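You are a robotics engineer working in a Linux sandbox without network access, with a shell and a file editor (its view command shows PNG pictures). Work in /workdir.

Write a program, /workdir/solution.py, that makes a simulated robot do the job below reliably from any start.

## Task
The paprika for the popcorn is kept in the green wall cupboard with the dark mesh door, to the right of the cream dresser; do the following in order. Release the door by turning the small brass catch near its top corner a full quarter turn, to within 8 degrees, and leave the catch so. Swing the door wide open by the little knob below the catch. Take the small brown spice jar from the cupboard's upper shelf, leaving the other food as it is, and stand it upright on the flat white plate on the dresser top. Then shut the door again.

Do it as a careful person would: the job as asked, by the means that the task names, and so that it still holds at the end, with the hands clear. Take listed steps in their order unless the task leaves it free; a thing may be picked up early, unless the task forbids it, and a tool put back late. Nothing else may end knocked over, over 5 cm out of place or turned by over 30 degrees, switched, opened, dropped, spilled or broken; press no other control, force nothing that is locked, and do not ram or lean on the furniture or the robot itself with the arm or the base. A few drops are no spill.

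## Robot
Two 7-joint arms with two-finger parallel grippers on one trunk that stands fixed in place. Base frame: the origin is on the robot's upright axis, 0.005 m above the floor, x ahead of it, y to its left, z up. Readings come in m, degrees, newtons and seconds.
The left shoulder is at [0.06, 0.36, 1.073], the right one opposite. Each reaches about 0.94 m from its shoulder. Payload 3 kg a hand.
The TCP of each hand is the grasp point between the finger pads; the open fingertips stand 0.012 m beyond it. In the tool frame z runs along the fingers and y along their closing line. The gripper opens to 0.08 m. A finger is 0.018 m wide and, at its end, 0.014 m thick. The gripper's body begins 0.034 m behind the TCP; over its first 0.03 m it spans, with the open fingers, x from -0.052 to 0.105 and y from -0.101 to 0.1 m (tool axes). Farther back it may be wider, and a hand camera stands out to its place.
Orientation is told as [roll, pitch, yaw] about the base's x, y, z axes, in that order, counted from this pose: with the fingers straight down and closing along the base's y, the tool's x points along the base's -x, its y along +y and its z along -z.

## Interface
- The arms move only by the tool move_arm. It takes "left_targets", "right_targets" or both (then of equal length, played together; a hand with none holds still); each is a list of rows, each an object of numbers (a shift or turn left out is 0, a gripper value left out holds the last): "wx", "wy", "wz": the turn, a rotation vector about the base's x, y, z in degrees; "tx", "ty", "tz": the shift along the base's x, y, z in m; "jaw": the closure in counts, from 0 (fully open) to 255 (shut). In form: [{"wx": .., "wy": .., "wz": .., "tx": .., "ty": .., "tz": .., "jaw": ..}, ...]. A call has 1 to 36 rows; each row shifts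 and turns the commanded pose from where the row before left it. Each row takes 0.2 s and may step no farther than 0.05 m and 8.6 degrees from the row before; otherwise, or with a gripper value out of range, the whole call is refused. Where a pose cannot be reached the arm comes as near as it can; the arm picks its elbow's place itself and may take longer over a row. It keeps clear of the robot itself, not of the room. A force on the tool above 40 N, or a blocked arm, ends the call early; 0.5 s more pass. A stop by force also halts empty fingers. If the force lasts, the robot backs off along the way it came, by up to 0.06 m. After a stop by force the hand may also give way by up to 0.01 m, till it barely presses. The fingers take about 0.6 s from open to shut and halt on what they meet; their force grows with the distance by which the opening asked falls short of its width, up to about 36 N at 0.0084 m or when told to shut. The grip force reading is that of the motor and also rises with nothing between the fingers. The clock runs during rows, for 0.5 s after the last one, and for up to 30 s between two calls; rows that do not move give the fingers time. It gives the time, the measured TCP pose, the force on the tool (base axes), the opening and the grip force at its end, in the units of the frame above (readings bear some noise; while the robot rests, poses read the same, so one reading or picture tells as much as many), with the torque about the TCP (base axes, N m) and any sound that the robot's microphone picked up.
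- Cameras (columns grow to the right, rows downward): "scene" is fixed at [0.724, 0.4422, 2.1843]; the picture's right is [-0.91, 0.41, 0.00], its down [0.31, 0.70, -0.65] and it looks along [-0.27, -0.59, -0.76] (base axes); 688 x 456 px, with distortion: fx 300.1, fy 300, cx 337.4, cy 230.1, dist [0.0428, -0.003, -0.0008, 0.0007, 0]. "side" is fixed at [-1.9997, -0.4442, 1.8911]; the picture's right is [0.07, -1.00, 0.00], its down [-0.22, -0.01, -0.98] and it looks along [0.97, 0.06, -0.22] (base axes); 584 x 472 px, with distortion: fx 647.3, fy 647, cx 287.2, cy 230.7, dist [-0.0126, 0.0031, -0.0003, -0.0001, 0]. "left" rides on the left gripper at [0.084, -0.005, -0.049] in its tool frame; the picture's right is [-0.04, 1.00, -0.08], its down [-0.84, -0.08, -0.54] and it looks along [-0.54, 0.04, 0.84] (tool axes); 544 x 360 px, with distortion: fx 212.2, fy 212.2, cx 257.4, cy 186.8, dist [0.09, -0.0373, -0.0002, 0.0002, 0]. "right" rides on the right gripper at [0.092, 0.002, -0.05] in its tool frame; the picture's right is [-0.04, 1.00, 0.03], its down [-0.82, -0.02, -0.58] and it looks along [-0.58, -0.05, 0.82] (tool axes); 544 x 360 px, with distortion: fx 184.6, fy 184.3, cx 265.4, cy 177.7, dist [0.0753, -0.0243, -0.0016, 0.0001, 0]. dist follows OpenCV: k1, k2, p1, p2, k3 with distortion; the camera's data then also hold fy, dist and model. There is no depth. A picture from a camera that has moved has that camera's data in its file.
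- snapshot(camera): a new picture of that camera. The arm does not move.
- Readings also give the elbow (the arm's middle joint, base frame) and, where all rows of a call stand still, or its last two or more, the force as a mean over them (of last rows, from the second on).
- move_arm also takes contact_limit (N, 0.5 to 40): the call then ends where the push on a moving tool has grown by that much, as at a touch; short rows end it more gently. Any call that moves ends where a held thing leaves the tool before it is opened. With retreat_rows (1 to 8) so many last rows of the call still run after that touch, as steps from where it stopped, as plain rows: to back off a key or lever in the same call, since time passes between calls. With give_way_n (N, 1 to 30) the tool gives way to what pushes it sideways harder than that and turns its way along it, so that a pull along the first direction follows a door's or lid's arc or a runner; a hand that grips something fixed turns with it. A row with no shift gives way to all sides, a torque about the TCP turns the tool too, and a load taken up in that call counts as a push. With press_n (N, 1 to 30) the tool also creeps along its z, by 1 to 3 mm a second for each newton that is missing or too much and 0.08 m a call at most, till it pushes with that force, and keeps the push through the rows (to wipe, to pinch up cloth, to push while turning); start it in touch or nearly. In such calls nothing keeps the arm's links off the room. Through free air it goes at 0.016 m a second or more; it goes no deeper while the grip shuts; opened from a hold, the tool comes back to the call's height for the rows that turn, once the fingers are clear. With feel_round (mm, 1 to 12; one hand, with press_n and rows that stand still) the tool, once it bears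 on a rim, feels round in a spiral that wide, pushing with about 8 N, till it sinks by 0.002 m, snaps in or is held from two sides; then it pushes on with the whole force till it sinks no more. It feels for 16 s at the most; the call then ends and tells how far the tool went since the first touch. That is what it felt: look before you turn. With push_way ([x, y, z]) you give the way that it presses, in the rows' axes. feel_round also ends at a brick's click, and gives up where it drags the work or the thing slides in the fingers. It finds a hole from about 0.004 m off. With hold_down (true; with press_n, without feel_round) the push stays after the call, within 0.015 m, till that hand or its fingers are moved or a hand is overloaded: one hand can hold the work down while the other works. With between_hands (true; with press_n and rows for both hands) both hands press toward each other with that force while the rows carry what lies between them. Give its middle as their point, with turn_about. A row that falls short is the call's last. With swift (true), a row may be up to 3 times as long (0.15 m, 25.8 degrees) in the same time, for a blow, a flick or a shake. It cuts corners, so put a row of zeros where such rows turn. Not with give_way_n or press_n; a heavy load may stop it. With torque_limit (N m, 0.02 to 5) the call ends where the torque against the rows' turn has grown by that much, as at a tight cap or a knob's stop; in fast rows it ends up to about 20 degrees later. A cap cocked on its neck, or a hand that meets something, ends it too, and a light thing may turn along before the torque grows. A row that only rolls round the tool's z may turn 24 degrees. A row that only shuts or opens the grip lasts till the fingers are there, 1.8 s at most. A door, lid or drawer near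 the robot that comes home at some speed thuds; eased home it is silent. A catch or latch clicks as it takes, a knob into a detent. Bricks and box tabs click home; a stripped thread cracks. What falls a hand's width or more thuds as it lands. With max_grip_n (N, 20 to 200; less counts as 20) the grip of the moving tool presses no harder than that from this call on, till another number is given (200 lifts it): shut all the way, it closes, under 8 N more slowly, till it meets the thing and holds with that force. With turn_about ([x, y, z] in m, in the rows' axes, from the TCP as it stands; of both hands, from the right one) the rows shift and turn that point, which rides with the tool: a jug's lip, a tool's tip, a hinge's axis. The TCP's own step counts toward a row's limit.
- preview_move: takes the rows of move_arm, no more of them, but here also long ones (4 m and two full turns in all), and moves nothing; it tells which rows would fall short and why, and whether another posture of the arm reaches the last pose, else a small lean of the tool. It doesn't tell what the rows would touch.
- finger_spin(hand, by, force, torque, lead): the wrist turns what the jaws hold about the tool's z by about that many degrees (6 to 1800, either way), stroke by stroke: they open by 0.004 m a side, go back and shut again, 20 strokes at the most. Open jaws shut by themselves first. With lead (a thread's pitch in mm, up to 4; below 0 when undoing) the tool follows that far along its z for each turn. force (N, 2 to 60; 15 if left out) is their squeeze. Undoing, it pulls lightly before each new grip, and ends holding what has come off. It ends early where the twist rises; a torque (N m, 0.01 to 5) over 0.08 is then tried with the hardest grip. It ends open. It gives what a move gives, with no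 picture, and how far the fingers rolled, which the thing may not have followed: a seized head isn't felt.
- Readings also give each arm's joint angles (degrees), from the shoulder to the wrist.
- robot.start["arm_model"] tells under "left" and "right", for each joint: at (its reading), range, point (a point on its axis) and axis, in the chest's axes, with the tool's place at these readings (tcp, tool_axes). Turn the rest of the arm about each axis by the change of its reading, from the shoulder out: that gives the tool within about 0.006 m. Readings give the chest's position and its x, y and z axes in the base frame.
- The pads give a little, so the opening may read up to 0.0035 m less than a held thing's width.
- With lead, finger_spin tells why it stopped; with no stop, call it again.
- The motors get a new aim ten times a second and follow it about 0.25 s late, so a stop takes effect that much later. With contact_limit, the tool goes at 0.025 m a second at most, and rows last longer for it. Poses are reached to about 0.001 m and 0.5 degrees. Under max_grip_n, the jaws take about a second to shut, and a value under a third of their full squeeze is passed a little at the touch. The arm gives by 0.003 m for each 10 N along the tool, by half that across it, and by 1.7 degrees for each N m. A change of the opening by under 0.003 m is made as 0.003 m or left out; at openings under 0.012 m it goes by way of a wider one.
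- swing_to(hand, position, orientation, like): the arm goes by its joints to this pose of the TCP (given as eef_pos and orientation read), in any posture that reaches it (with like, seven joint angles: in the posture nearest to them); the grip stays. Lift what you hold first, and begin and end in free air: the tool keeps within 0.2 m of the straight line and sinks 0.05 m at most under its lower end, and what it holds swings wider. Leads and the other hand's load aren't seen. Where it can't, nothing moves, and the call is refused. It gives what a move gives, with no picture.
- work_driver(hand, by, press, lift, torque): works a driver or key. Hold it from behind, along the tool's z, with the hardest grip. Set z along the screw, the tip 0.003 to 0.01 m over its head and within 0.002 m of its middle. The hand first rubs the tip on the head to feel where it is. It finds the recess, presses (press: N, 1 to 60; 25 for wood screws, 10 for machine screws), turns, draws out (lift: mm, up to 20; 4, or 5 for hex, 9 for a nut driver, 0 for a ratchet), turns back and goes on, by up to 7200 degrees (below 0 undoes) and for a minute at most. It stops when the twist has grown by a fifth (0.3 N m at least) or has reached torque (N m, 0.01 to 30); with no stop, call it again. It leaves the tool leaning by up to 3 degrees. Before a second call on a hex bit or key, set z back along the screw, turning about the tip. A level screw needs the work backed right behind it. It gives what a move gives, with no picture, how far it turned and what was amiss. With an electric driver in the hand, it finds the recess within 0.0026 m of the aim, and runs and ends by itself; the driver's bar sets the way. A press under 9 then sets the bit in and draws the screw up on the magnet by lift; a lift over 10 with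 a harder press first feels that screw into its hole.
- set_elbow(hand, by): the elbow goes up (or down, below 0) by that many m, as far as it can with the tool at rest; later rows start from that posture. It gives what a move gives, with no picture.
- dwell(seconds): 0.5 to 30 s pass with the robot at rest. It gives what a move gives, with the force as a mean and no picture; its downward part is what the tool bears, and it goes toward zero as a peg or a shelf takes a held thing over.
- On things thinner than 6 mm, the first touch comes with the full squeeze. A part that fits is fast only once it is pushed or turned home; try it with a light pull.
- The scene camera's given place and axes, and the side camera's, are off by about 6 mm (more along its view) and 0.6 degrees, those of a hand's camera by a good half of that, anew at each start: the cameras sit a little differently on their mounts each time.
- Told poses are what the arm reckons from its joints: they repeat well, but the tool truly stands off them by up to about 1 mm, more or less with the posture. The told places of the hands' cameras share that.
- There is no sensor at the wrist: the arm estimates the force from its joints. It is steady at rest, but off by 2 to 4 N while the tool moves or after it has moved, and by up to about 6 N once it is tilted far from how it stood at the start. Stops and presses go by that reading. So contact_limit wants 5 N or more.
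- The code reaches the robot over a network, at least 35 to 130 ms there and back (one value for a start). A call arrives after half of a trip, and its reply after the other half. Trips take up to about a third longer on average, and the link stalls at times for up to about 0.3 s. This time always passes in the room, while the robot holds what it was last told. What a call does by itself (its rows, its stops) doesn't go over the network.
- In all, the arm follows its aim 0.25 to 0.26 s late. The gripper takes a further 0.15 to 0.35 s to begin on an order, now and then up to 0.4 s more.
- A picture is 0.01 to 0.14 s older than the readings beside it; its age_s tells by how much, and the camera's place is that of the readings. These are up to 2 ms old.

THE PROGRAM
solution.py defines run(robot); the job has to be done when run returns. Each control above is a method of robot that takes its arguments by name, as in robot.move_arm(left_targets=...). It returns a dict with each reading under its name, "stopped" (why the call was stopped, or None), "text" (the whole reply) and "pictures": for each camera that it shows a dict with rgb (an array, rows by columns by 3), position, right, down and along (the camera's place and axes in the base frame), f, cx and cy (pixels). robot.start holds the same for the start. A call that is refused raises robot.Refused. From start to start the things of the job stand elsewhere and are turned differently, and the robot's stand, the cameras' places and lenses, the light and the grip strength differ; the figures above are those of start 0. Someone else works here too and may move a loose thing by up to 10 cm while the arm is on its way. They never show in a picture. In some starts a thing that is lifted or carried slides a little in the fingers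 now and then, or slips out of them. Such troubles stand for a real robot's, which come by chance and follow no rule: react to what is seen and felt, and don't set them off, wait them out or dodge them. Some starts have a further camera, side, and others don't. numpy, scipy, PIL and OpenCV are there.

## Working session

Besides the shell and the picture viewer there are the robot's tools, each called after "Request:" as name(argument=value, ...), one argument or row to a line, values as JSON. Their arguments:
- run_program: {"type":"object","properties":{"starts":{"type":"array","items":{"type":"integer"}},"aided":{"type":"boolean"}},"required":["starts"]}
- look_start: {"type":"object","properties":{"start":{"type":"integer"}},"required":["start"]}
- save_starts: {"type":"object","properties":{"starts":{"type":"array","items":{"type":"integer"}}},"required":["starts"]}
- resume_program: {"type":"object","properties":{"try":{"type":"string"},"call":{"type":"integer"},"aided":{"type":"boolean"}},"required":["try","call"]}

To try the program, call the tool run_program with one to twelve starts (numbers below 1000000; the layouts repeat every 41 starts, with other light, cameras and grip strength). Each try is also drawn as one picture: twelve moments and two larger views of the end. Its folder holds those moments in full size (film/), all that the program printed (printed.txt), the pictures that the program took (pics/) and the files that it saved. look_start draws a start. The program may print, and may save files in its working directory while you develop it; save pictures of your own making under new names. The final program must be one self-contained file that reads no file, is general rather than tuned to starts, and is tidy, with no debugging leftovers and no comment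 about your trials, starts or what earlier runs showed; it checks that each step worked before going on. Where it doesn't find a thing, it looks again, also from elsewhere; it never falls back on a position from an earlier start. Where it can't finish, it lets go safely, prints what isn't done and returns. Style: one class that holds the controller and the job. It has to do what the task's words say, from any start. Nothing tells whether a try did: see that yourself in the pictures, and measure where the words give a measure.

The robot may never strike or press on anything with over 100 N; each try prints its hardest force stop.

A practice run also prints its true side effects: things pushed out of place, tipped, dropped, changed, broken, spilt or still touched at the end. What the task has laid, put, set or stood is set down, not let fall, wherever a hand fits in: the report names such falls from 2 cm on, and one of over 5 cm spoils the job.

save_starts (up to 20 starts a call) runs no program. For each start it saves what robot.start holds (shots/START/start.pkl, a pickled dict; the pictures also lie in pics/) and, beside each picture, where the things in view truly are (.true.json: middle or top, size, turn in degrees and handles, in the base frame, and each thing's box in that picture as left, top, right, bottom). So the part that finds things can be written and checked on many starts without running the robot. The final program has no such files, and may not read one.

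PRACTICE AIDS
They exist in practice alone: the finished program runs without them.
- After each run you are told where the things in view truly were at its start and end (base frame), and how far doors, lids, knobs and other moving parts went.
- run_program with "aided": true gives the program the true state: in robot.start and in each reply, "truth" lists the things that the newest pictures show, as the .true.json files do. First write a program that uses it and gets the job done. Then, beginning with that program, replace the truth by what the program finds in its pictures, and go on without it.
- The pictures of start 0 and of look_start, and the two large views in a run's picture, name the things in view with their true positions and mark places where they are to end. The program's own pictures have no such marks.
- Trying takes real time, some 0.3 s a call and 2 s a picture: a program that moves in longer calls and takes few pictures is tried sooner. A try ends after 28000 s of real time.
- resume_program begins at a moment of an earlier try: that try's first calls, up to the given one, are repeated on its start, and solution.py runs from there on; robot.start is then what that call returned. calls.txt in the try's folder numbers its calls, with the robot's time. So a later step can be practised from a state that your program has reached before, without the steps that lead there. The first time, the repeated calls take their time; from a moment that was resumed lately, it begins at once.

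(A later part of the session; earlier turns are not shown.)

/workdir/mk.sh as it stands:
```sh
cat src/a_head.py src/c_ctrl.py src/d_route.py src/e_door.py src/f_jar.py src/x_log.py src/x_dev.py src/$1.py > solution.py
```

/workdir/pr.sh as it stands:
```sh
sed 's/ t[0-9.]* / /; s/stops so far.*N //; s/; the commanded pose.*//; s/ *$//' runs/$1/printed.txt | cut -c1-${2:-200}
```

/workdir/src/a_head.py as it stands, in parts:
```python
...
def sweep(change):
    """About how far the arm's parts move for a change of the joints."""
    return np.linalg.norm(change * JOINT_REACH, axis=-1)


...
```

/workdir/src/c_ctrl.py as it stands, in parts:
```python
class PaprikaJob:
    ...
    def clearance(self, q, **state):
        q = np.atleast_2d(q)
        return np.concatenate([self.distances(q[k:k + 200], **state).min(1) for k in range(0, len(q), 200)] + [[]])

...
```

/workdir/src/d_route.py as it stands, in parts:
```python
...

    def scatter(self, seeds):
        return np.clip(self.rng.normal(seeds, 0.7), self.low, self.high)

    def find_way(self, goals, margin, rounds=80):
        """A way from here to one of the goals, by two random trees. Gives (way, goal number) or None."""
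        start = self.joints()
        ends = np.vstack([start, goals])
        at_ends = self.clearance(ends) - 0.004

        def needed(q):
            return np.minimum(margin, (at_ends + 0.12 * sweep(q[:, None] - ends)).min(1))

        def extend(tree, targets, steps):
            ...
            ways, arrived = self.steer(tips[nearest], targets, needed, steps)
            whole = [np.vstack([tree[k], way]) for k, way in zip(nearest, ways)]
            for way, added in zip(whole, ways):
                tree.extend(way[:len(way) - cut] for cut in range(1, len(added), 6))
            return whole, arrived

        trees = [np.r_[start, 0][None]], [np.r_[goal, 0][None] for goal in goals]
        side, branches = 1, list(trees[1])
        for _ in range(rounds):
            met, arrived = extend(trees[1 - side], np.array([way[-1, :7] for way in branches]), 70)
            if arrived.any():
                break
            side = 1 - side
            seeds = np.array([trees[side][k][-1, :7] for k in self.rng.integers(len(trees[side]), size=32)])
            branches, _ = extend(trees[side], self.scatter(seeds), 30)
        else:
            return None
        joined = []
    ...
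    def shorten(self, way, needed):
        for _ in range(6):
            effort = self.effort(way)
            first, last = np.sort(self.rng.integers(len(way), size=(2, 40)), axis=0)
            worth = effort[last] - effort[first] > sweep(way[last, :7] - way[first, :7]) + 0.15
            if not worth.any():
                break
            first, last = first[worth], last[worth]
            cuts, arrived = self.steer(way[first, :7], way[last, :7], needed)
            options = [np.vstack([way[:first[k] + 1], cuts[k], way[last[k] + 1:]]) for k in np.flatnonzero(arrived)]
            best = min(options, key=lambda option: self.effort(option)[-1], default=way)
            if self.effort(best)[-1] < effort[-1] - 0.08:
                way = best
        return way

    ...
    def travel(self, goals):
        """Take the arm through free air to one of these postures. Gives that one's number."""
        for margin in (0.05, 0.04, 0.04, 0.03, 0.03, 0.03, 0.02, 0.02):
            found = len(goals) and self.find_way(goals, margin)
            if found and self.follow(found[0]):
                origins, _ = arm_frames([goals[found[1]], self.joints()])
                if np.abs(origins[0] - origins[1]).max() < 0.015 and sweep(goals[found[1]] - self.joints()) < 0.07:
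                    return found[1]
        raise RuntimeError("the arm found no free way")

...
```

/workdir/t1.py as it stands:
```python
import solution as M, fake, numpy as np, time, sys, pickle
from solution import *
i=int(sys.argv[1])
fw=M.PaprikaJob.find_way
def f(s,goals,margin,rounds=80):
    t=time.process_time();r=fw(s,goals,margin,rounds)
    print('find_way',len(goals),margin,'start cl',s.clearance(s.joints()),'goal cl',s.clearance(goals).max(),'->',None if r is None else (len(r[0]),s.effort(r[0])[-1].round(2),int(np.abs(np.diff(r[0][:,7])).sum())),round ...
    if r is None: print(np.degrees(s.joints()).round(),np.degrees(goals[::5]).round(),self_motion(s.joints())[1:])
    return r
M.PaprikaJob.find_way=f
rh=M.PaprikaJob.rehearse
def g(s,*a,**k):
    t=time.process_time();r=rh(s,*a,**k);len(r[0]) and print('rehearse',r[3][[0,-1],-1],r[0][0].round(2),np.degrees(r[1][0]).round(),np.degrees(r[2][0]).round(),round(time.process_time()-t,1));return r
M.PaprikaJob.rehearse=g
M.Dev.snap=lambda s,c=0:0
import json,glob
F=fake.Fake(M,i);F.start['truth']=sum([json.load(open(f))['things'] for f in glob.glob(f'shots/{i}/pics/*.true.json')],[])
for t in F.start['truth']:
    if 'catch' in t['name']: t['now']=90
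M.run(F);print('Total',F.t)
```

```bash
cd /workdir && python - <<'E'
s=open('src/d_route.py').read()
s=s.replace('''    def scatter(self, seeds):
        return np.clip(self.rng.normal(seeds, 0.7), self.low, self.high)
''','''    def scatter(self, seeds):
        """Free postures round some seeds, half of them with the upper arm about upright."""
        q = np.clip(self.rng.normal(np.tile(seeds, (5, 1)), [1.5, .7, 1.5, .7, .5, .5, .5]), self.low, self.high)
        q[::2, 1] *= self.rng.uniform(-0.3, 0.2, len(q[::2]))
        return np.vstack([q[self.clearance(q) > 0.015], seeds])[:len(seeds)]
''')
s=s.replace('rounds=80','rounds=150')
s=s.replace('''            return np.minimum(margin, (at_ends + 0.12 * sweep(q[:, None] - ends)).min(1))
''','''            past_door = np.minimum(1, 0.4 + 1.2 * np.abs(q[:, 1])) if self.door > 45 else 1
            return np.minimum(margin * past_door, (at_ends + 0.12 * sweep(q[:, None] - ends)).min(1))
''')
s=s.replace("for _ in range(6):\n            effort","for _ in range(10):\n            effort")
open('src/d_route.py','w').write(s)
s=open('t1.py').read().replace('rounds=80','rounds=150');open('t1.py','w').write(s)
E
export OMP_NUM_THREADS=1 OPENBLAS_NUM_THREADS=1; sh mk.sh x_t5; (timeout 550 python t1.py 0 | grep -v '^  [0-9]' | cut -c1-200 > /tmp/o0) & (timeout 550 python t1.py 2 | grep -v '^  [0-9]' | cut -c1-200 > /tmp/o2); wait; cat /tmp/o0 /tmp/o2
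```

```text
view True
view True
view True
rehearse [0.0585 0.0585] [0.95] [ 53.   6. -83.  86. -83.  64.  -4.] [ 39.  11. -72.  80. -76.  61. -99.] 0.9
find_way 40 0.05 start cl [0.025] goal cl 0.031000000000000194 -> (18, np.float64(0.5), 0) 0.2
rehearse [0.0337 0.0333] [-139.28   31.15  -17.88] [-74. -61. -41. 136.  33. 136. -48.] [-148.  -93.   56.  116.   97.   55.   35.] 3.9
find_way 40 0.05 start cl [0.0373] goal cl 0.034892841942075446 -> (72, np.float64(2.19), 2) 1.3
door 104.4913853266397 cpu 7.338557598
find_way 31 0.05 start cl [0.0403] goal cl 0.06678424685148998 -> (105, np.float64(3.2), 2) 1.7
find_way 31 0.04 start cl [0.0546] goal cl 0.06678424685148998 -> (1, np.float64(0.0), 0) 0.1
view True
view True
way in 0.026793129906610945 roll -0.009269243433133179 pitch -0.33701844540486986
find_way 1 0.05 start cl [0.0611] goal cl 0.04935526613144607 -> (48, np.float64(1.58), 4) 0.7
jar [ 0.1719 -0.0451  0.269 ]
jar [ 0.1719 -0.0451  0.269 ]
jar [ 0.1719 -0.0451  0.269 ]
held [-0.015   0.0004  0.0079] 0 expect [-0.0098  0.0003  0.0061] 0.04
rehearse [0.0386 0.0386] [0.84] [ -81.  -84.   86.   92. -116.  -25.   21.] [ -81.  -90.   90.   92. -113.  -22.   25.] 0.5
find_way 40 0.05 start cl [0.0483] goal cl 0.08034803322309698 -> (31, np.float64(0.9), 0) 0.2
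held [ 0.3521  0.9247 -0.4073] 0 expect [-0.0098  0.0003  0.0061] 0.04
held [ 0.3898  0.9243 -0.4207] 0 expect [-0.0098  0.0003  0.0061] 0.04
held [ 0.451   0.9237 -0.4426] 0 expect [-0.0098  0.0003  0.0061] 0.04
rehearse [0.0343 0.0333] [-139.03   30.77   29.44] [-70. -57. -40. 131.  37. 134. -46.] [-148.  -93.   56.  116.   97.   54.   35.] 4.1
find_way 40 0.05 start cl [0.044] goal cl 0.03469649647488571 -> (95, np.float64(2.88), 2) 1.5
door 0.009043478301222131 cpu 18.381159015
                                                                                                                                                                                                        
Total 191.49999999999798
view True
view True
view True
rehearse [0.0585 0.0585] [0.59] [  4.   9. -16.  76. -86.  74.  -6.] [   3.   14.  -15.   69.  -84.   74. -101.] 0.9
find_way 40 0.05 start cl [0.033] goal cl 0.031000000005810477 -> (12, np.float64(0.31), 0) 0.1
rehearse [0.0286 0.0277] [-147.25   35.76   17.22] [-24. -95. -39. 145.  31. 107.  -1.] [-116.  -52.   73.  116.   58.   15.   53.] 5.3
find_way 40 0.05 start cl [0.0368] goal cl 0.03481674768627883 -> (100, np.float64(3.1), 4) 1.1
door 104.50560718643523 cpu 8.460885528
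find_way 23 0.05 start cl [0.037] goal cl 0.07362114808597865 -> (114, np.float64(3.45), 2) 1.0
view True
view True
way in 0.012287350650394688 roll -0.09999897722043821 pitch -0.4179777876628609
find_way 1 0.05 start cl [0.0573] goal cl 0.057475963456649244 -> None 6.5
[ -92.  -53.   36.  125.  -43.   25. -118.] [[  20.   77. -132.   78.    6.   99. -121.]] (array([0.0603]), array([0.1987]))
find_way 1 0.04 start cl [0.0573] goal cl 0.057475963456649244 -> None 6.3
[ -92.  -53.   36.  125.  -43.   25. -118.] [[  20.   77. -132.   78.    6.   99. -121.]] (array([0.0603]), array([0.1987]))
find_way 1 0.04 start cl [0.0573] goal cl 0.057475963456649244 -> None 6.7
[ -92.  -53.   36.  125.  -43.   25. -118.] [[  20.   77. -132.   78.    6.   99. -121.]] (array([0.0603]), array([0.1987]))
find_way 1 0.03 start cl [0.0573] goal cl 0.057475963456649244 -> (174, np.float64(5.53), 8) 2.6
jar [ 0.0564 -0.0709  0.268 ]
jar [ 0.0564 -0.0709  0.268 ]
jar [ 0.0564 -0.0709  0.268 ]
held [-0.004   0.0057  0.0077] 0 expect [0.0019 0.0051 0.0049] 0.04
rehearse [0.0333 0.0333] [11.02] [  94.   77.  -88.   80. -101.  -25.    4.] [ 94.  72. -74.  85. -99. -12.  -5.] 0.5
find_way 40 0.05 start cl [0.0568] goal cl 0.07108873973274024 -> (54, np.float64(1.65), 2) 0.9
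held [ 0.3417  0.8946 -0.5994] 0 expect [0.0019 0.0051 0.0049] 0.04
held [ 0.3778  0.8906 -0.6161] 0 expect [0.0019 0.0051 0.0049] 0.04
held [ 0.4365  0.8841 -0.6433] 0 expect [0.0019 0.0051 0.0049] 0.04
rehearse [0.0288 0.0271] [-152.37   35.62   31.44] [-24. -93. -41. 145.  33. 106.   2.] [-116.  -52.   74.  117.   65.   11.   51.] 5.0
find_way 40 0.05 start cl [0.047] goal cl 0.03448861112124387 -> None 4.9
[ 113.   75.  -66.  109.   62.   -2. -154.] [[-21. -88. -38. 143.  32. 104.  -4.]
 [-22. -91. -37. 143.  31. 105.  -4.]
 [-23. -91. -38. 144.  31. 106.  -3.]
 [-24. -93. -41. 145.  33. 106.   2.]
 [-26. -94. -43. 148.  36. 107.   8.]
 [-65. -59. -31. 138.  44. 137. -35.]
 [-66. -60. -34. 142.  45. 139. -28.]
 [-69. -66. -35. 147.  47. 142. -20.]] (array([0.0658]), array([0.1093]))
find_way 40 0.04 start cl [0.047] goal cl 0.03448861112124387 -> None 5.3
[ 113.   75.  -66.  109.   62.   -2. -154.] [[-21. -88. -38. 143.  32. 104.  -4.]
 [-22. -91. -37. 143.  31. 105.  -4.]
 [-23. -91. -38. 144.  31. 106.  -3.]
 [-24. -93. -41. 145.  33. 106.   2.]
 [-26. -94. -43. 148.  36. 107.   8.]
 [-65. -59. -31. 138.  44. 137. -35.]
 [-66. -60. -34. 142.  45. 139. -28.]
 [-69. -66. -35. 147.  47. 142. -20.]] (array([0.0658]), array([0.1093]))
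find_way 40 0.04 start cl [0.047] goal cl 0.03448861112124387 -> None 5.5
[ 113.   75.  -66.  109.   62.   -2. -154.] [[-21. -88. -38. 143.  32. 104.  -4.]
 [-22. -91. -37. 143.  31. 105.  -4.]
 [-23. -91. -38. 144.  31. 106.  -3.]
 [-24. -93. -41. 145.  33. 106.   2.]
 [-26. -94. -43. 148.  36. 107.   8.]
 [-65. -59. -31. 138.  44. 137. -35.]
 [-66. -60. -34. 142.  45. 139. -28.]
 [-69. -66. -35. 147.  47. 142. -20.]] (array([0.0658]), array([0.1093]))
find_way 40 0.03 start cl [0.047] goal cl 0.03448861112124387 -> None 6.1
[ 113.   75.  -66.  109.   62.   -2. -154.] [[-21. -88. -38. 143.  32. 104.  -4.]
 [-22. -91. -37. 143.  31. 105.  -4.]
 [-23. -91. -38. 144.  31. 106.  -3.]
 [-24. -93. -41. 145.  33. 106.   2.]
 [-26. -94. -43. 148.  36. 107.   8.]
 [-65. -59. -31. 138.  44. 137. -35.]
 [-66. -60. -34. 142.  45. 139. -28.]
 [-69. -66. -35. 147.  47. 142. -20.]] (array([0.0658]), array([0.1093]))
find_way 40 0.03 start cl [0.047] goal cl 0.03448861112124387 -> (284, np.float64(8.27), 4) 3.9
door 0.0013000280139408176 cpu 67.590299451
                                                                                                                                                                                                        
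Total 277.0999999999945
```

```bash
cd /workdir && python - <<'E'
s=open('src/d_route.py').read()
s=s.replace('''    def find_way(self, goals, margin, rounds=150):
        """A way from here to one of the goals, by two random trees. Gives (way, goal number) or None."""
''','''    def find_way(self, goals):
        """A way from here to one of the goals, by two random trees. Gives (way, goal number) or None.

        The margin that the way keeps shrinks for as long as none is found.
        """
''')
s=s.replace("        for _ in range(rounds):\n            met,","        for margin in np.geomspace(0.05, 0.018, 300):\n            met,")
s=s.replace('''        for margin in (0.05, 0.04, 0.04, 0.03, 0.03, 0.03, 0.02, 0.02):
            found = len(goals) and self.find_way(goals, margin)
''','''        for _ in range(8):
            found = len(goals) and self.find_way(goals)
''')
open('src/d_route.py','w').write(s)
s=open('t1.py').read().replace(',margin,rounds=150','').replace(',margin,rounds','').replace(',margin,',',');open('t1.py','w').write(s)
E
export OMP_NUM_THREADS=1 OPENBLAS_NUM_THREADS=1; sh mk.sh x_t5; (timeout 550 python t1.py 6 | grep -v '^  [0-9]' | cut -c1-200 > /tmp/o0) & (timeout 550 python t1.py 2 | grep -v '^  [0-9]' | cut -c1-200 > /tmp/o2); wait; cat /tmp/o0 /tmp/o2 | grep -E 'find|Total|way in|ERR'
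```

```text
find_way 40 start cl [0.022] goal cl 0.03100005483060525 -> (23, np.float64(0.65), 0) 0.2
find_way 40 start cl [0.0368] goal cl 0.03428436680343168 -> (88, np.float64(2.81), 6) 0.9
find_way 19 start cl [0.0334] goal cl 0.06680865335363878 -> (134, np.float64(4.16), 4) 2.0
way in 0.01119781362291216 roll -0.2999966943736205 pitch -0.28721854116365336
find_way 1 start cl [0.0554] goal cl 0.06264657222879011 -> (269, np.float64(8.32), 8) 8.0
find_way 40 start cl [0.0596] goal cl 0.07171015639677483 -> (54, np.float64(1.66), 2) 0.8
find_way 40 start cl [0.048] goal cl 0.03512830154972202 -> (279, np.float64(8.63), 10) 4.7
Total 310.1999999999934
find_way 40 start cl [0.033] goal cl 0.031000000005810477 -> (12, np.float64(0.31), 0) 0.1
find_way 40 start cl [0.0368] goal cl 0.03481674768627883 -> (100, np.float64(3.1), 4) 1.1
find_way 23 start cl [0.037] goal cl 0.07362114808597865 -> (176, np.float64(5.44), 6) 2.0
way in 0.012238675982299444 roll -0.09999927075209819 pitch -0.41299031835196237
find_way 1 start cl [0.0574] goal cl 0.05747054769814678 -> (284, np.float64(8.37), 4) 5.1
find_way 40 start cl [0.0569] goal cl 0.06638737047773216 -> (50, np.float64(1.51), 2) 0.6
find_way 40 start cl [0.045] goal cl 0.03541449082819119 -> (206, np.float64(6.25), 4) 10.3
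Total 304.5999999999932
```

Request:
run_program(
  starts=[0,2],
  aided=true,
)

```text
start 0: the program ran to its end; ended at 214 s after 101 calls; force stops 0; side effects: none; picture: runs/014_start0/film.png
truly, at the start (base frame, m): meat safe catch middle [0.557, -0.83, 1.495], turned to -0.0 degrees (shut 0.0, open 90.0); meat safe door middle [0.36, -0.838, 1.415], turned to 0.0 degrees (shut 0.0, open 105.0); spice jar middle [0.334, -0.873, 1.464], turned -70.0 degrees; enamel plate middle [0.633, 0.046, 0.865], turned -3.0 degrees; cheese wheel middle [0.301, -0.924, 1.249], turned -172.0 degrees; grater crank middle [0.677, 0.424, 0.943], turned to 0.0 degrees (shut 0.0, open 360.0); dry salami middle [0.464, -0.905, 1.445], turned 174.0 degrees; sunflower oil bottle middle [0.945, 0.327, 1.552], turned -93.0 degrees; ham sandwich middle [0.467, -0.961, 1.228]
truly, at the end (base frame, m): meat safe catch middle [0.572, -0.831, 1.511], turned to 90.0 degrees (shut 0.0, open 90.0); meat safe door middle [0.36, -0.838, 1.415], turned to 0.0 degrees (shut 0.0, open 105.0); spice jar middle [0.628, 0.048, 0.9], turned 0.0 degrees; enamel plate middle [0.633, 0.046, 0.865], turned -3.0 degrees; dry salami middle [0.464, -0.905, 1.445], turned 174.0 degrees; ham sandwich middle [0.467, -0.961, 1.228]; dry salami middle [0.467, -0.988, 1.445], turned 179.0 degrees; cheese wheel middle [0.301, -0.924, 1.249], turned -172.0 degrees; dry salami middle [0.468, -1.076, 1.445], turned -169.0 degrees; tea ball drawer middle [0.863, -0.698, 1.311], slid to 0.0 (shut 0.0, open 0.122); grater crank middle [0.677, 0.424, 0.943], turned to 0.0 degrees (shut 0.0, open 360.0); napkin ring drawer middle [0.87, -0.586, 1.311], slid to 0.0 (shut 0.0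, open 0.122); dial scale pan middle [0.693, -0.529, 1.053], slid to 0.0 (shut 0.0, open 0.03); sunflower oil bottle middle [0.945, 0.327, 1.552], turned -93.0 degrees
truly, parts that move: meat safe catch turns from 0 (shut) to 90 (open) degrees: -0 at the start, -0 to 90 on the way, 90 at the end; meat safe door turns from 0 (shut) to 105 (open) degrees: 0 at the start, 0 to 104.4 on the way, 0 at the end; grater crank turns from 0 (shut) to 360 (open) degrees: 0 at the start, 0 to 0 on the way, 0 at the end; dial scale pan slides from 0 (shut) to 30 (open) mm: 0 at the start, 0 to 0 on the way, 0 at the end; egg cup drawer slides from 0 (shut) to 122 (open) mm: 0 at the start, 0 to 0 on the way, 0 at the end; napkin ring drawer slides from 0 (shut) to 122 (open) mm: 0 at the start, 0 to 0 on the way, 0 at the end; tea ball drawer slides from 0 (shut) to 122 (open) mm: 0 at the start, 0 to 0 on the way, 0 at the end; calendar weekday dial turns from 0 (shut) to 270 (open) degrees: 246.6 at the start, 246.6 to 246.6 on the way, 246.6 at the end

start 2: the program ran to its end; ended at 362 s after 142 calls; force stops 0; side effects: none; picture: runs/014_start2/film.png
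truly, at the start (base frame, m): meat safe catch middle [0.667, -0.707, 1.498], turned to -0.0 degrees (shut 0.0, open 90.0); meat safe door middle [0.474, -0.743, 1.417], turned to 0.0 degrees (shut 0.0, open 105.0); spice jar middle [0.34, -0.816, 1.466], turned -104.0 degrees; enamel plate middle [0.62, 0.17, 0.868], turned 5.0 degrees; dial scale pan middle [0.76, -0.39, 1.056], slid to 0.0 (shut 0.0, open 0.03); egg cup drawer middle [0.934, -0.309, 1.314], slid to 0.0 (shut 0.0, open 0.122); napkin ring drawer middle [0.943, -0.421, 1.314], slid to 0.0 (shut 0.0, open 0.122); cake candle drawer middle [0.925, -0.196, 1.314], slid to 0.0 (shut 0.0, open 0.122); mould drawer middle [0.898, 0.141, 1.314], slid to 0.0 (shut 0.0, open 0.122); enamel mug middle [0.892, -0.19, 1.438], turned -154.0 degrees; lard pot middle [0.86, 0.616, 1.435], turned -85.0 degrees; enamel mug middle [0.869, 0.11, 1.438], turned -135.0 degrees; grater crank middle [0.61, 0.551, 0.945], turned to 0.0 degrees (shut 0.0, open 360.0); sunflower oil bottle middle [0.89, 0.493, 1.554], turned -85.0 degrees; lard pot lid middle [0.86, 0.616, 1.451], turned -85.0 degrees; tea ball drawer middle [0.952, -0.534, 1.314], slid to 0.0 (shut 0.0, open 0.122)
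truly, at the end (base frame, m): meat safe catch middle [0.682, -0.706, 1.513], turned to 90.0 degrees (shut 0.0, open 90.0); meat safe door middle [0.474, -0.743, 1.417], turned to -0.0 degrees (shut 0.0, open 105.0); spice jar middle [0.609, 0.176, 0.902], turned 60.0 degrees; enamel plate middle [0.62, 0.17, 0.868], turned 5.0 degrees; ham sandwich middle [0.597, -0.85, 1.231]; dry salami middle [0.549, -0.816, 1.447], turned 168.0 degrees; tea ball drawer middle [0.952, -0.534, 1.314], slid to 0.0 (shut 0.0, open 0.122); cheese wheel middle [0.393, -0.95, 1.25], turned 165.0 degrees; mould drawer middle [0.898, 0.141, 1.314], slid to 0.0 (shut 0.0, open 0.122); lard pot middle [0.86, 0.616, 1.435], turned -85.0 degrees; dial scale pan middle [0.76, -0.39, 1.056], slid to 0.0 (shut 0.0, open 0.03); enamel mug middle [0.869, 0.11, 1.438], turned -135.0 degrees; napkin ring drawer middle [0.943, -0.421, 1.314], slid to 0.0 (shut 0.0, open 0.122); grater crank middle [0.61, 0.551, 0.945], turned to 0.0 degrees (shut 0.0, open 360.0); sunflower oil bottle middle [0.89, 0.493, 1.554], turned -85.0 degrees; lard pot lid middle [0.86, 0.616, 1.451], turned -85.0 degrees
truly, parts that move: meat safe catch turns from 0 (shut) to 90 (open) degrees: -0 at the start, -0 to 90 on the way, 90 at the end; meat safe door turns from 0 (shut) to 105 (open) degrees: 0 at the start, 0 to 104.2 on the way, -0 at the end; dial scale pan slides from 0 (shut) to 30 (open) mm: 0 at the start, 0 to 0 on the way, 0 at the end; egg cup drawer slides from 0 (shut) to 122 (open) mm: 0 at the start, 0 to 0 on the way, 0 at the end; napkin ring drawer slides from 0 (shut) to 122 (open) mm: 0 at the start, 0 to 0 on the way, 0 at the end; cake candle drawer slides from 0 (shut) to 122 (open) mm: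 0 at the start, 0 to 0 on the way, 0 at the end; mould drawer slides from 0 (shut) to 122 (open) mm: 0 at the start, 0 to 0 on the way, 0 at the end; grater crank turns from 0 (shut) to 360 (open) degrees: 0 at the start, 0 to 0 on the way, 0 at the end
```

```bash
cd /workdir && sh pr.sh 014_start0 190 | sed -n '45,120p'
```

```text
view True
  49 move_ [5] p[0.3282,-0.7439,1.497] q[-104,-50,32,126,-55,17,-105] F[1.6,0.3,1.2] T[0.58,-0.12,-0.29] g0.0801 [90.0, 104.4]
view True
way in 0.026623391656088735 roll -0.020000610004349828 pitch -0.3213874562412682
  51 move_ [16] p[0.476,-0.5004,1.5486] q[-65,-48,32,115,-28,39,-123] F[-0.5,1.1,0.7] T[0.35,0.08,0.01] g0.0801 [90.0, 104.4]
  52 set_e [-0.04536987435569673] p[0.4747,-0.5011,1.5492] q[-83,-59,38,116,3,35,-143] F[0.5,-0.6,-0.6] T[0.25,0.03,-0.08] g0.0801 [90.0, 104.4]
  53 set_e [-0.06514720761778081] p[0.4747,-0.5009,1.5495] q[-104,-73,39,114,40,43,-166] F[1.2,2.6,-0.4] T[0.24,0.03,-0.36] g0.0801 [90.0, 104.4]
  54 move_ [12] p[0.3683,-0.7692,1.4973] q[-118,-51,44,117,42,28,-178] F[1.5,3.1,1.5] T[0.46,0.18,-0.35] g0.0801 [90.0, 104.4]
jar [ 0.1719 -0.0451  0.269 ]
  56 set_e [0.008944830945330159] p[0.3684,-0.7692,1.4972] q[-117,-50,44,117,39,27,-176] F[0.8,0.6,0.5] T[0.28,0.12,-0.07] g0.0801 [90.0, 104.4]
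  57 move_ [9,10] p[0.3477,-0.8154,1.4894] q[-114,-40,42,115,35,23,-187] F[1.9,1.5,1.3] T[0.37,0.2,-0.21] g0.0801 [90.0, 104.4]
  58 move_ [3,10] p[0.3419,-0.8268,1.4871] q[-114,-38,42,115,33,22,-190] F[0.6,1.3,1.6] T[0.5,0.13,-0.24] g0.0801 [90.0, 104.4]
jar [ 0.1719 -0.0451  0.269 ]
  60 move_ [9,10] p[0.3345,-0.8711,1.4755] q[-110,-28,40,112,31,20,-194] F[-0.8,0.6,0.7] T[0.2,0.11,-0.03] g0.0801 [90.0, 104.4]
jar [ 0.1719 -0.0451  0.269 ]
  62 move_ [3,200] p[0.3343,-0.871,1.4755] q[-110,-28,40,112,31,20,-194] F[-0.8,0.8,0.3] T[0.27,0.17,0.02] g0.0426 [90.0, 104.4]
  63 move_ [1,12] p[0.334,-0.8711,1.4812] q[-110,-27,40,111,31,20,-193] F[-1.3,0.8,-1.4] T[0.1,-0.04,-0.1] g0.0426 [90.0, 104.4]
held [-0.0108 -0.0001  0.006 ] 0 expect [-0.0108  0.0012  0.0055] 0.0426
  65 move_ [12,10] p[0.3653,-0.806,1.5061] q[-112,-38,42,113,33,23,-180] F[0.1,1.2,0.7] T[0.4,0.07,-0.14] g0.0426 [90.0, 104.4]
  66 move_ [7,10] p[0.3811,-0.7688,1.5117] q[-113,-45,42,114,34,26,-174] F[-0.6,0.2,-1.5] T[0.23,0.01,0.01] g0.0426 [90.0, 104.4]
  68 move_ [34] p[0.6694,0.0058,1.1631] q[-75,-62,96,113,49,0,-167] F[-0.9,1.6,-3.2] T[0.06,-0.02,-0.15] g0.0426 [90.0, 104.4]
  69 move_ [8] p[0.6317,0.0475,1.0043] q[-77,-66,114,115,55,-12,-160] F[0.6,2.5,-3.0] T[-0.07,0.06,-0.21] g0.0426 [90.0, 104.4]
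held [-0.0112  0.0007  0.0053] 8 expect [-0.0108  0.0012  0.0055] 0.0426
  72 move_ [4] p[0.6314,0.0474,0.9647] q[-79,-69,117,114,55,-15,-157] F[-0.1,1.1,0.1] T[-0.02,0.23,-0.05] g0.0426 [90.0, 104.4]
held [-0.0109  0.0005  0.0044] 8 expect [-0.0108  0.0012  0.0055] 0.0426
  74 move_ [4,6] p[0.6317,0.0471,0.9294] q[-82,-72,122,111,61,-17,-161] F[1.4,-0.7,-2.8] T[-0.05,0.15,0.11] g0.0426 [90.0, 104.4]
  75 move_ [31,5] p[0.6319,0.0476,0.9145] q[-82,-74,122,110,61,-17,-160] F[0.8,1,0.4] T[0,0.13,0.0] g0.0426 [90.0, 104.4] stopped in row 19 (right hand): the force on the tool changed by as 
held [-0.0115 -0.0002  0.0051] 8 expect [-0.0108  0.0012  0.0055] 0.0426
  77 move_ [3,200] p[0.6319,0.0477,0.9145] q[-82,-74,122,110,61,-17,-160] F[0.8,1,0.2] T[0,0.15,0.0] g0.0795 [90.0, 104.4]
  78 move_ [9] p[0.5661,0.045,0.9679] q[-67,-68,115,123,62,-14,-160] F[-0.5,0.8,-1.2] T[0.13,0.03,-0.09] g0.0795 [90.0, 104.4]
  81 move_ [3,200] p[0.5656,0.0455,0.9681] q[-67,-68,116,123,63,-14,-160] F[0.8,1.2,-0.9] T[0.11,0.07,-0.16] g0.0546 [90.0, 104.4]
  82 move_ [24] p[0.4701,0.0261,1.1659] q[-37,-40,64,125,64,59,-129] F[1.5,0.3,-0.9] T[0.02,0.03,0.11] g0.0546 [90.0, 104.4]
  83 move_ [1] p[0.4627,0.021,1.1686] q[-36,-38,62,125,63,64,-127] F[0.4,1.9,-0.9] T[-0.04,0.14,0.16] g0.0546 [90.0, 104.4]
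  84 set_e [0.024829917665499354] p[0.4633,0.0204,1.1684] q[-29,-31,59,126,56,57,-124] F[0.6,0.7,-0.4] T[-0.07,-0.01,0.08] g0.0546 [90.0, 104.4]
  85 move_ [19] p[0.3732,-0.2547,1.7469] q[-32,-37,9,82,69,72,-98] F[-0.3,3.1,-2.0] T[-0.04,0.09,-0.27] g0.0546 [90.0, 104.4]
  86 move_ [24] p[0.0359,-0.5445,1.6453] q[-41,-35,-40,60,41,126,-50] F[0.1,0.8,-0.5] T[0.12,0.14,0.01] g0.0546 [90.0, 104.4]
  87 move_ [27] p[0.0391,-0.4883,1.3305] q[-68,-55,-41,132,39,135,-38] F[0.6,0.8,-1.1] T[-0.15,-0.07,0.07] g0.0546 [90.0, 104.4]
  88 move_ [1] p[0.0389,-0.4885,1.3308] q[-68,-55,-41,132,39,135,-38] F[-0.9,0.4,-0.8] T[-0.06,-0.06,-0.06] g0.0546 [90.0, 104.4]
  90 move_ [6,12] p[0.074,-0.4566,1.3152] q[-74,-61,-36,140,42,134,-37] F[-0.8,0.2,0.4] T[-0.21,0.19,0.0] g0.0546 [90.0, 104.4]
  91 move_ [3,200] p[0.074,-0.4565,1.3155] q[-74,-61,-36,140,42,134,-37] F[-0.6,0.6,0.3] T[-0.14,0.12,-0.03] g0.0255 [90.0, 104.4]
  92 move_ [8] p[0.1758,-0.4456,1.3153] q[-88,-74,-19,154,58,121,-27] F[-1.7,1.1,-1.9] T[0.24,-0.16,-0.01] g0.0255 [90.0, 88.6]
  93 move_ [8] p[0.2758,-0.4623,1.3154] q[-97,-86,2,161,79,106,-16] F[-1.6,0,-0.9] T[0.24,-0.19,-0.12] g0.0255 [90.0, 72.9]
  94 move_ [8] p[0.3679,-0.5056,1.3152] q[-94,-88,24,159,96,83,-8] F[-2.9,-0.6,-1.1] T[0.1,-0.18,-0.05] g0.0255 [90.0, 57.2]
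  95 move_ [8] p[0.4447,-0.572,1.3152] q[-101,-82,42,149,107,63,-2] F[-4.8,-0.8,0.0] T[0.31,0.08,-0.16] g0.0255 [90.0, 41.5]
  96 move_ [8] p[0.501,-0.6573,1.3152] q[-117,-79,55,136,110,50,8] F[-3.2,2.2,0.3] T[0.36,0.15,-0.3] g0.0255 [90.0, 25.8]
  97 move_ [8] p[0.5323,-0.7547,1.3154] q[-135,-79,64,120,105,41,24] F[-3.8,0.7,-0.2] T[0.36,0.14,-0.25] g0.0255 [90.0, 10.0]
  98 move_ [5] p[0.5373,-0.8197,1.3153] q[-147,-80,67,111,99,37,36] F[-2.2,-3.1,2.9] T[0.44,0.14,-0.14] g0.0255 [90.0, 0.1] heard: click
  99 move_ [3,200] p[0.5382,-0.8179,1.3153] q[-147,-80,67,111,99,37,36] F[0,1.6,0.1] T[0.35,0.04,-0.12] g0.0546 [90.0, 0.0]
  100 move_ [3] p[0.5192,-0.7746,1.3286] q[-140,-82,63,118,96,39,36] F[1.5,-0.3,-2.0] T[0.26,0.01,-0.18] g0.0546 [90.0, 0.0]
door -0.17569286760658817 cpu 16.920368335
```

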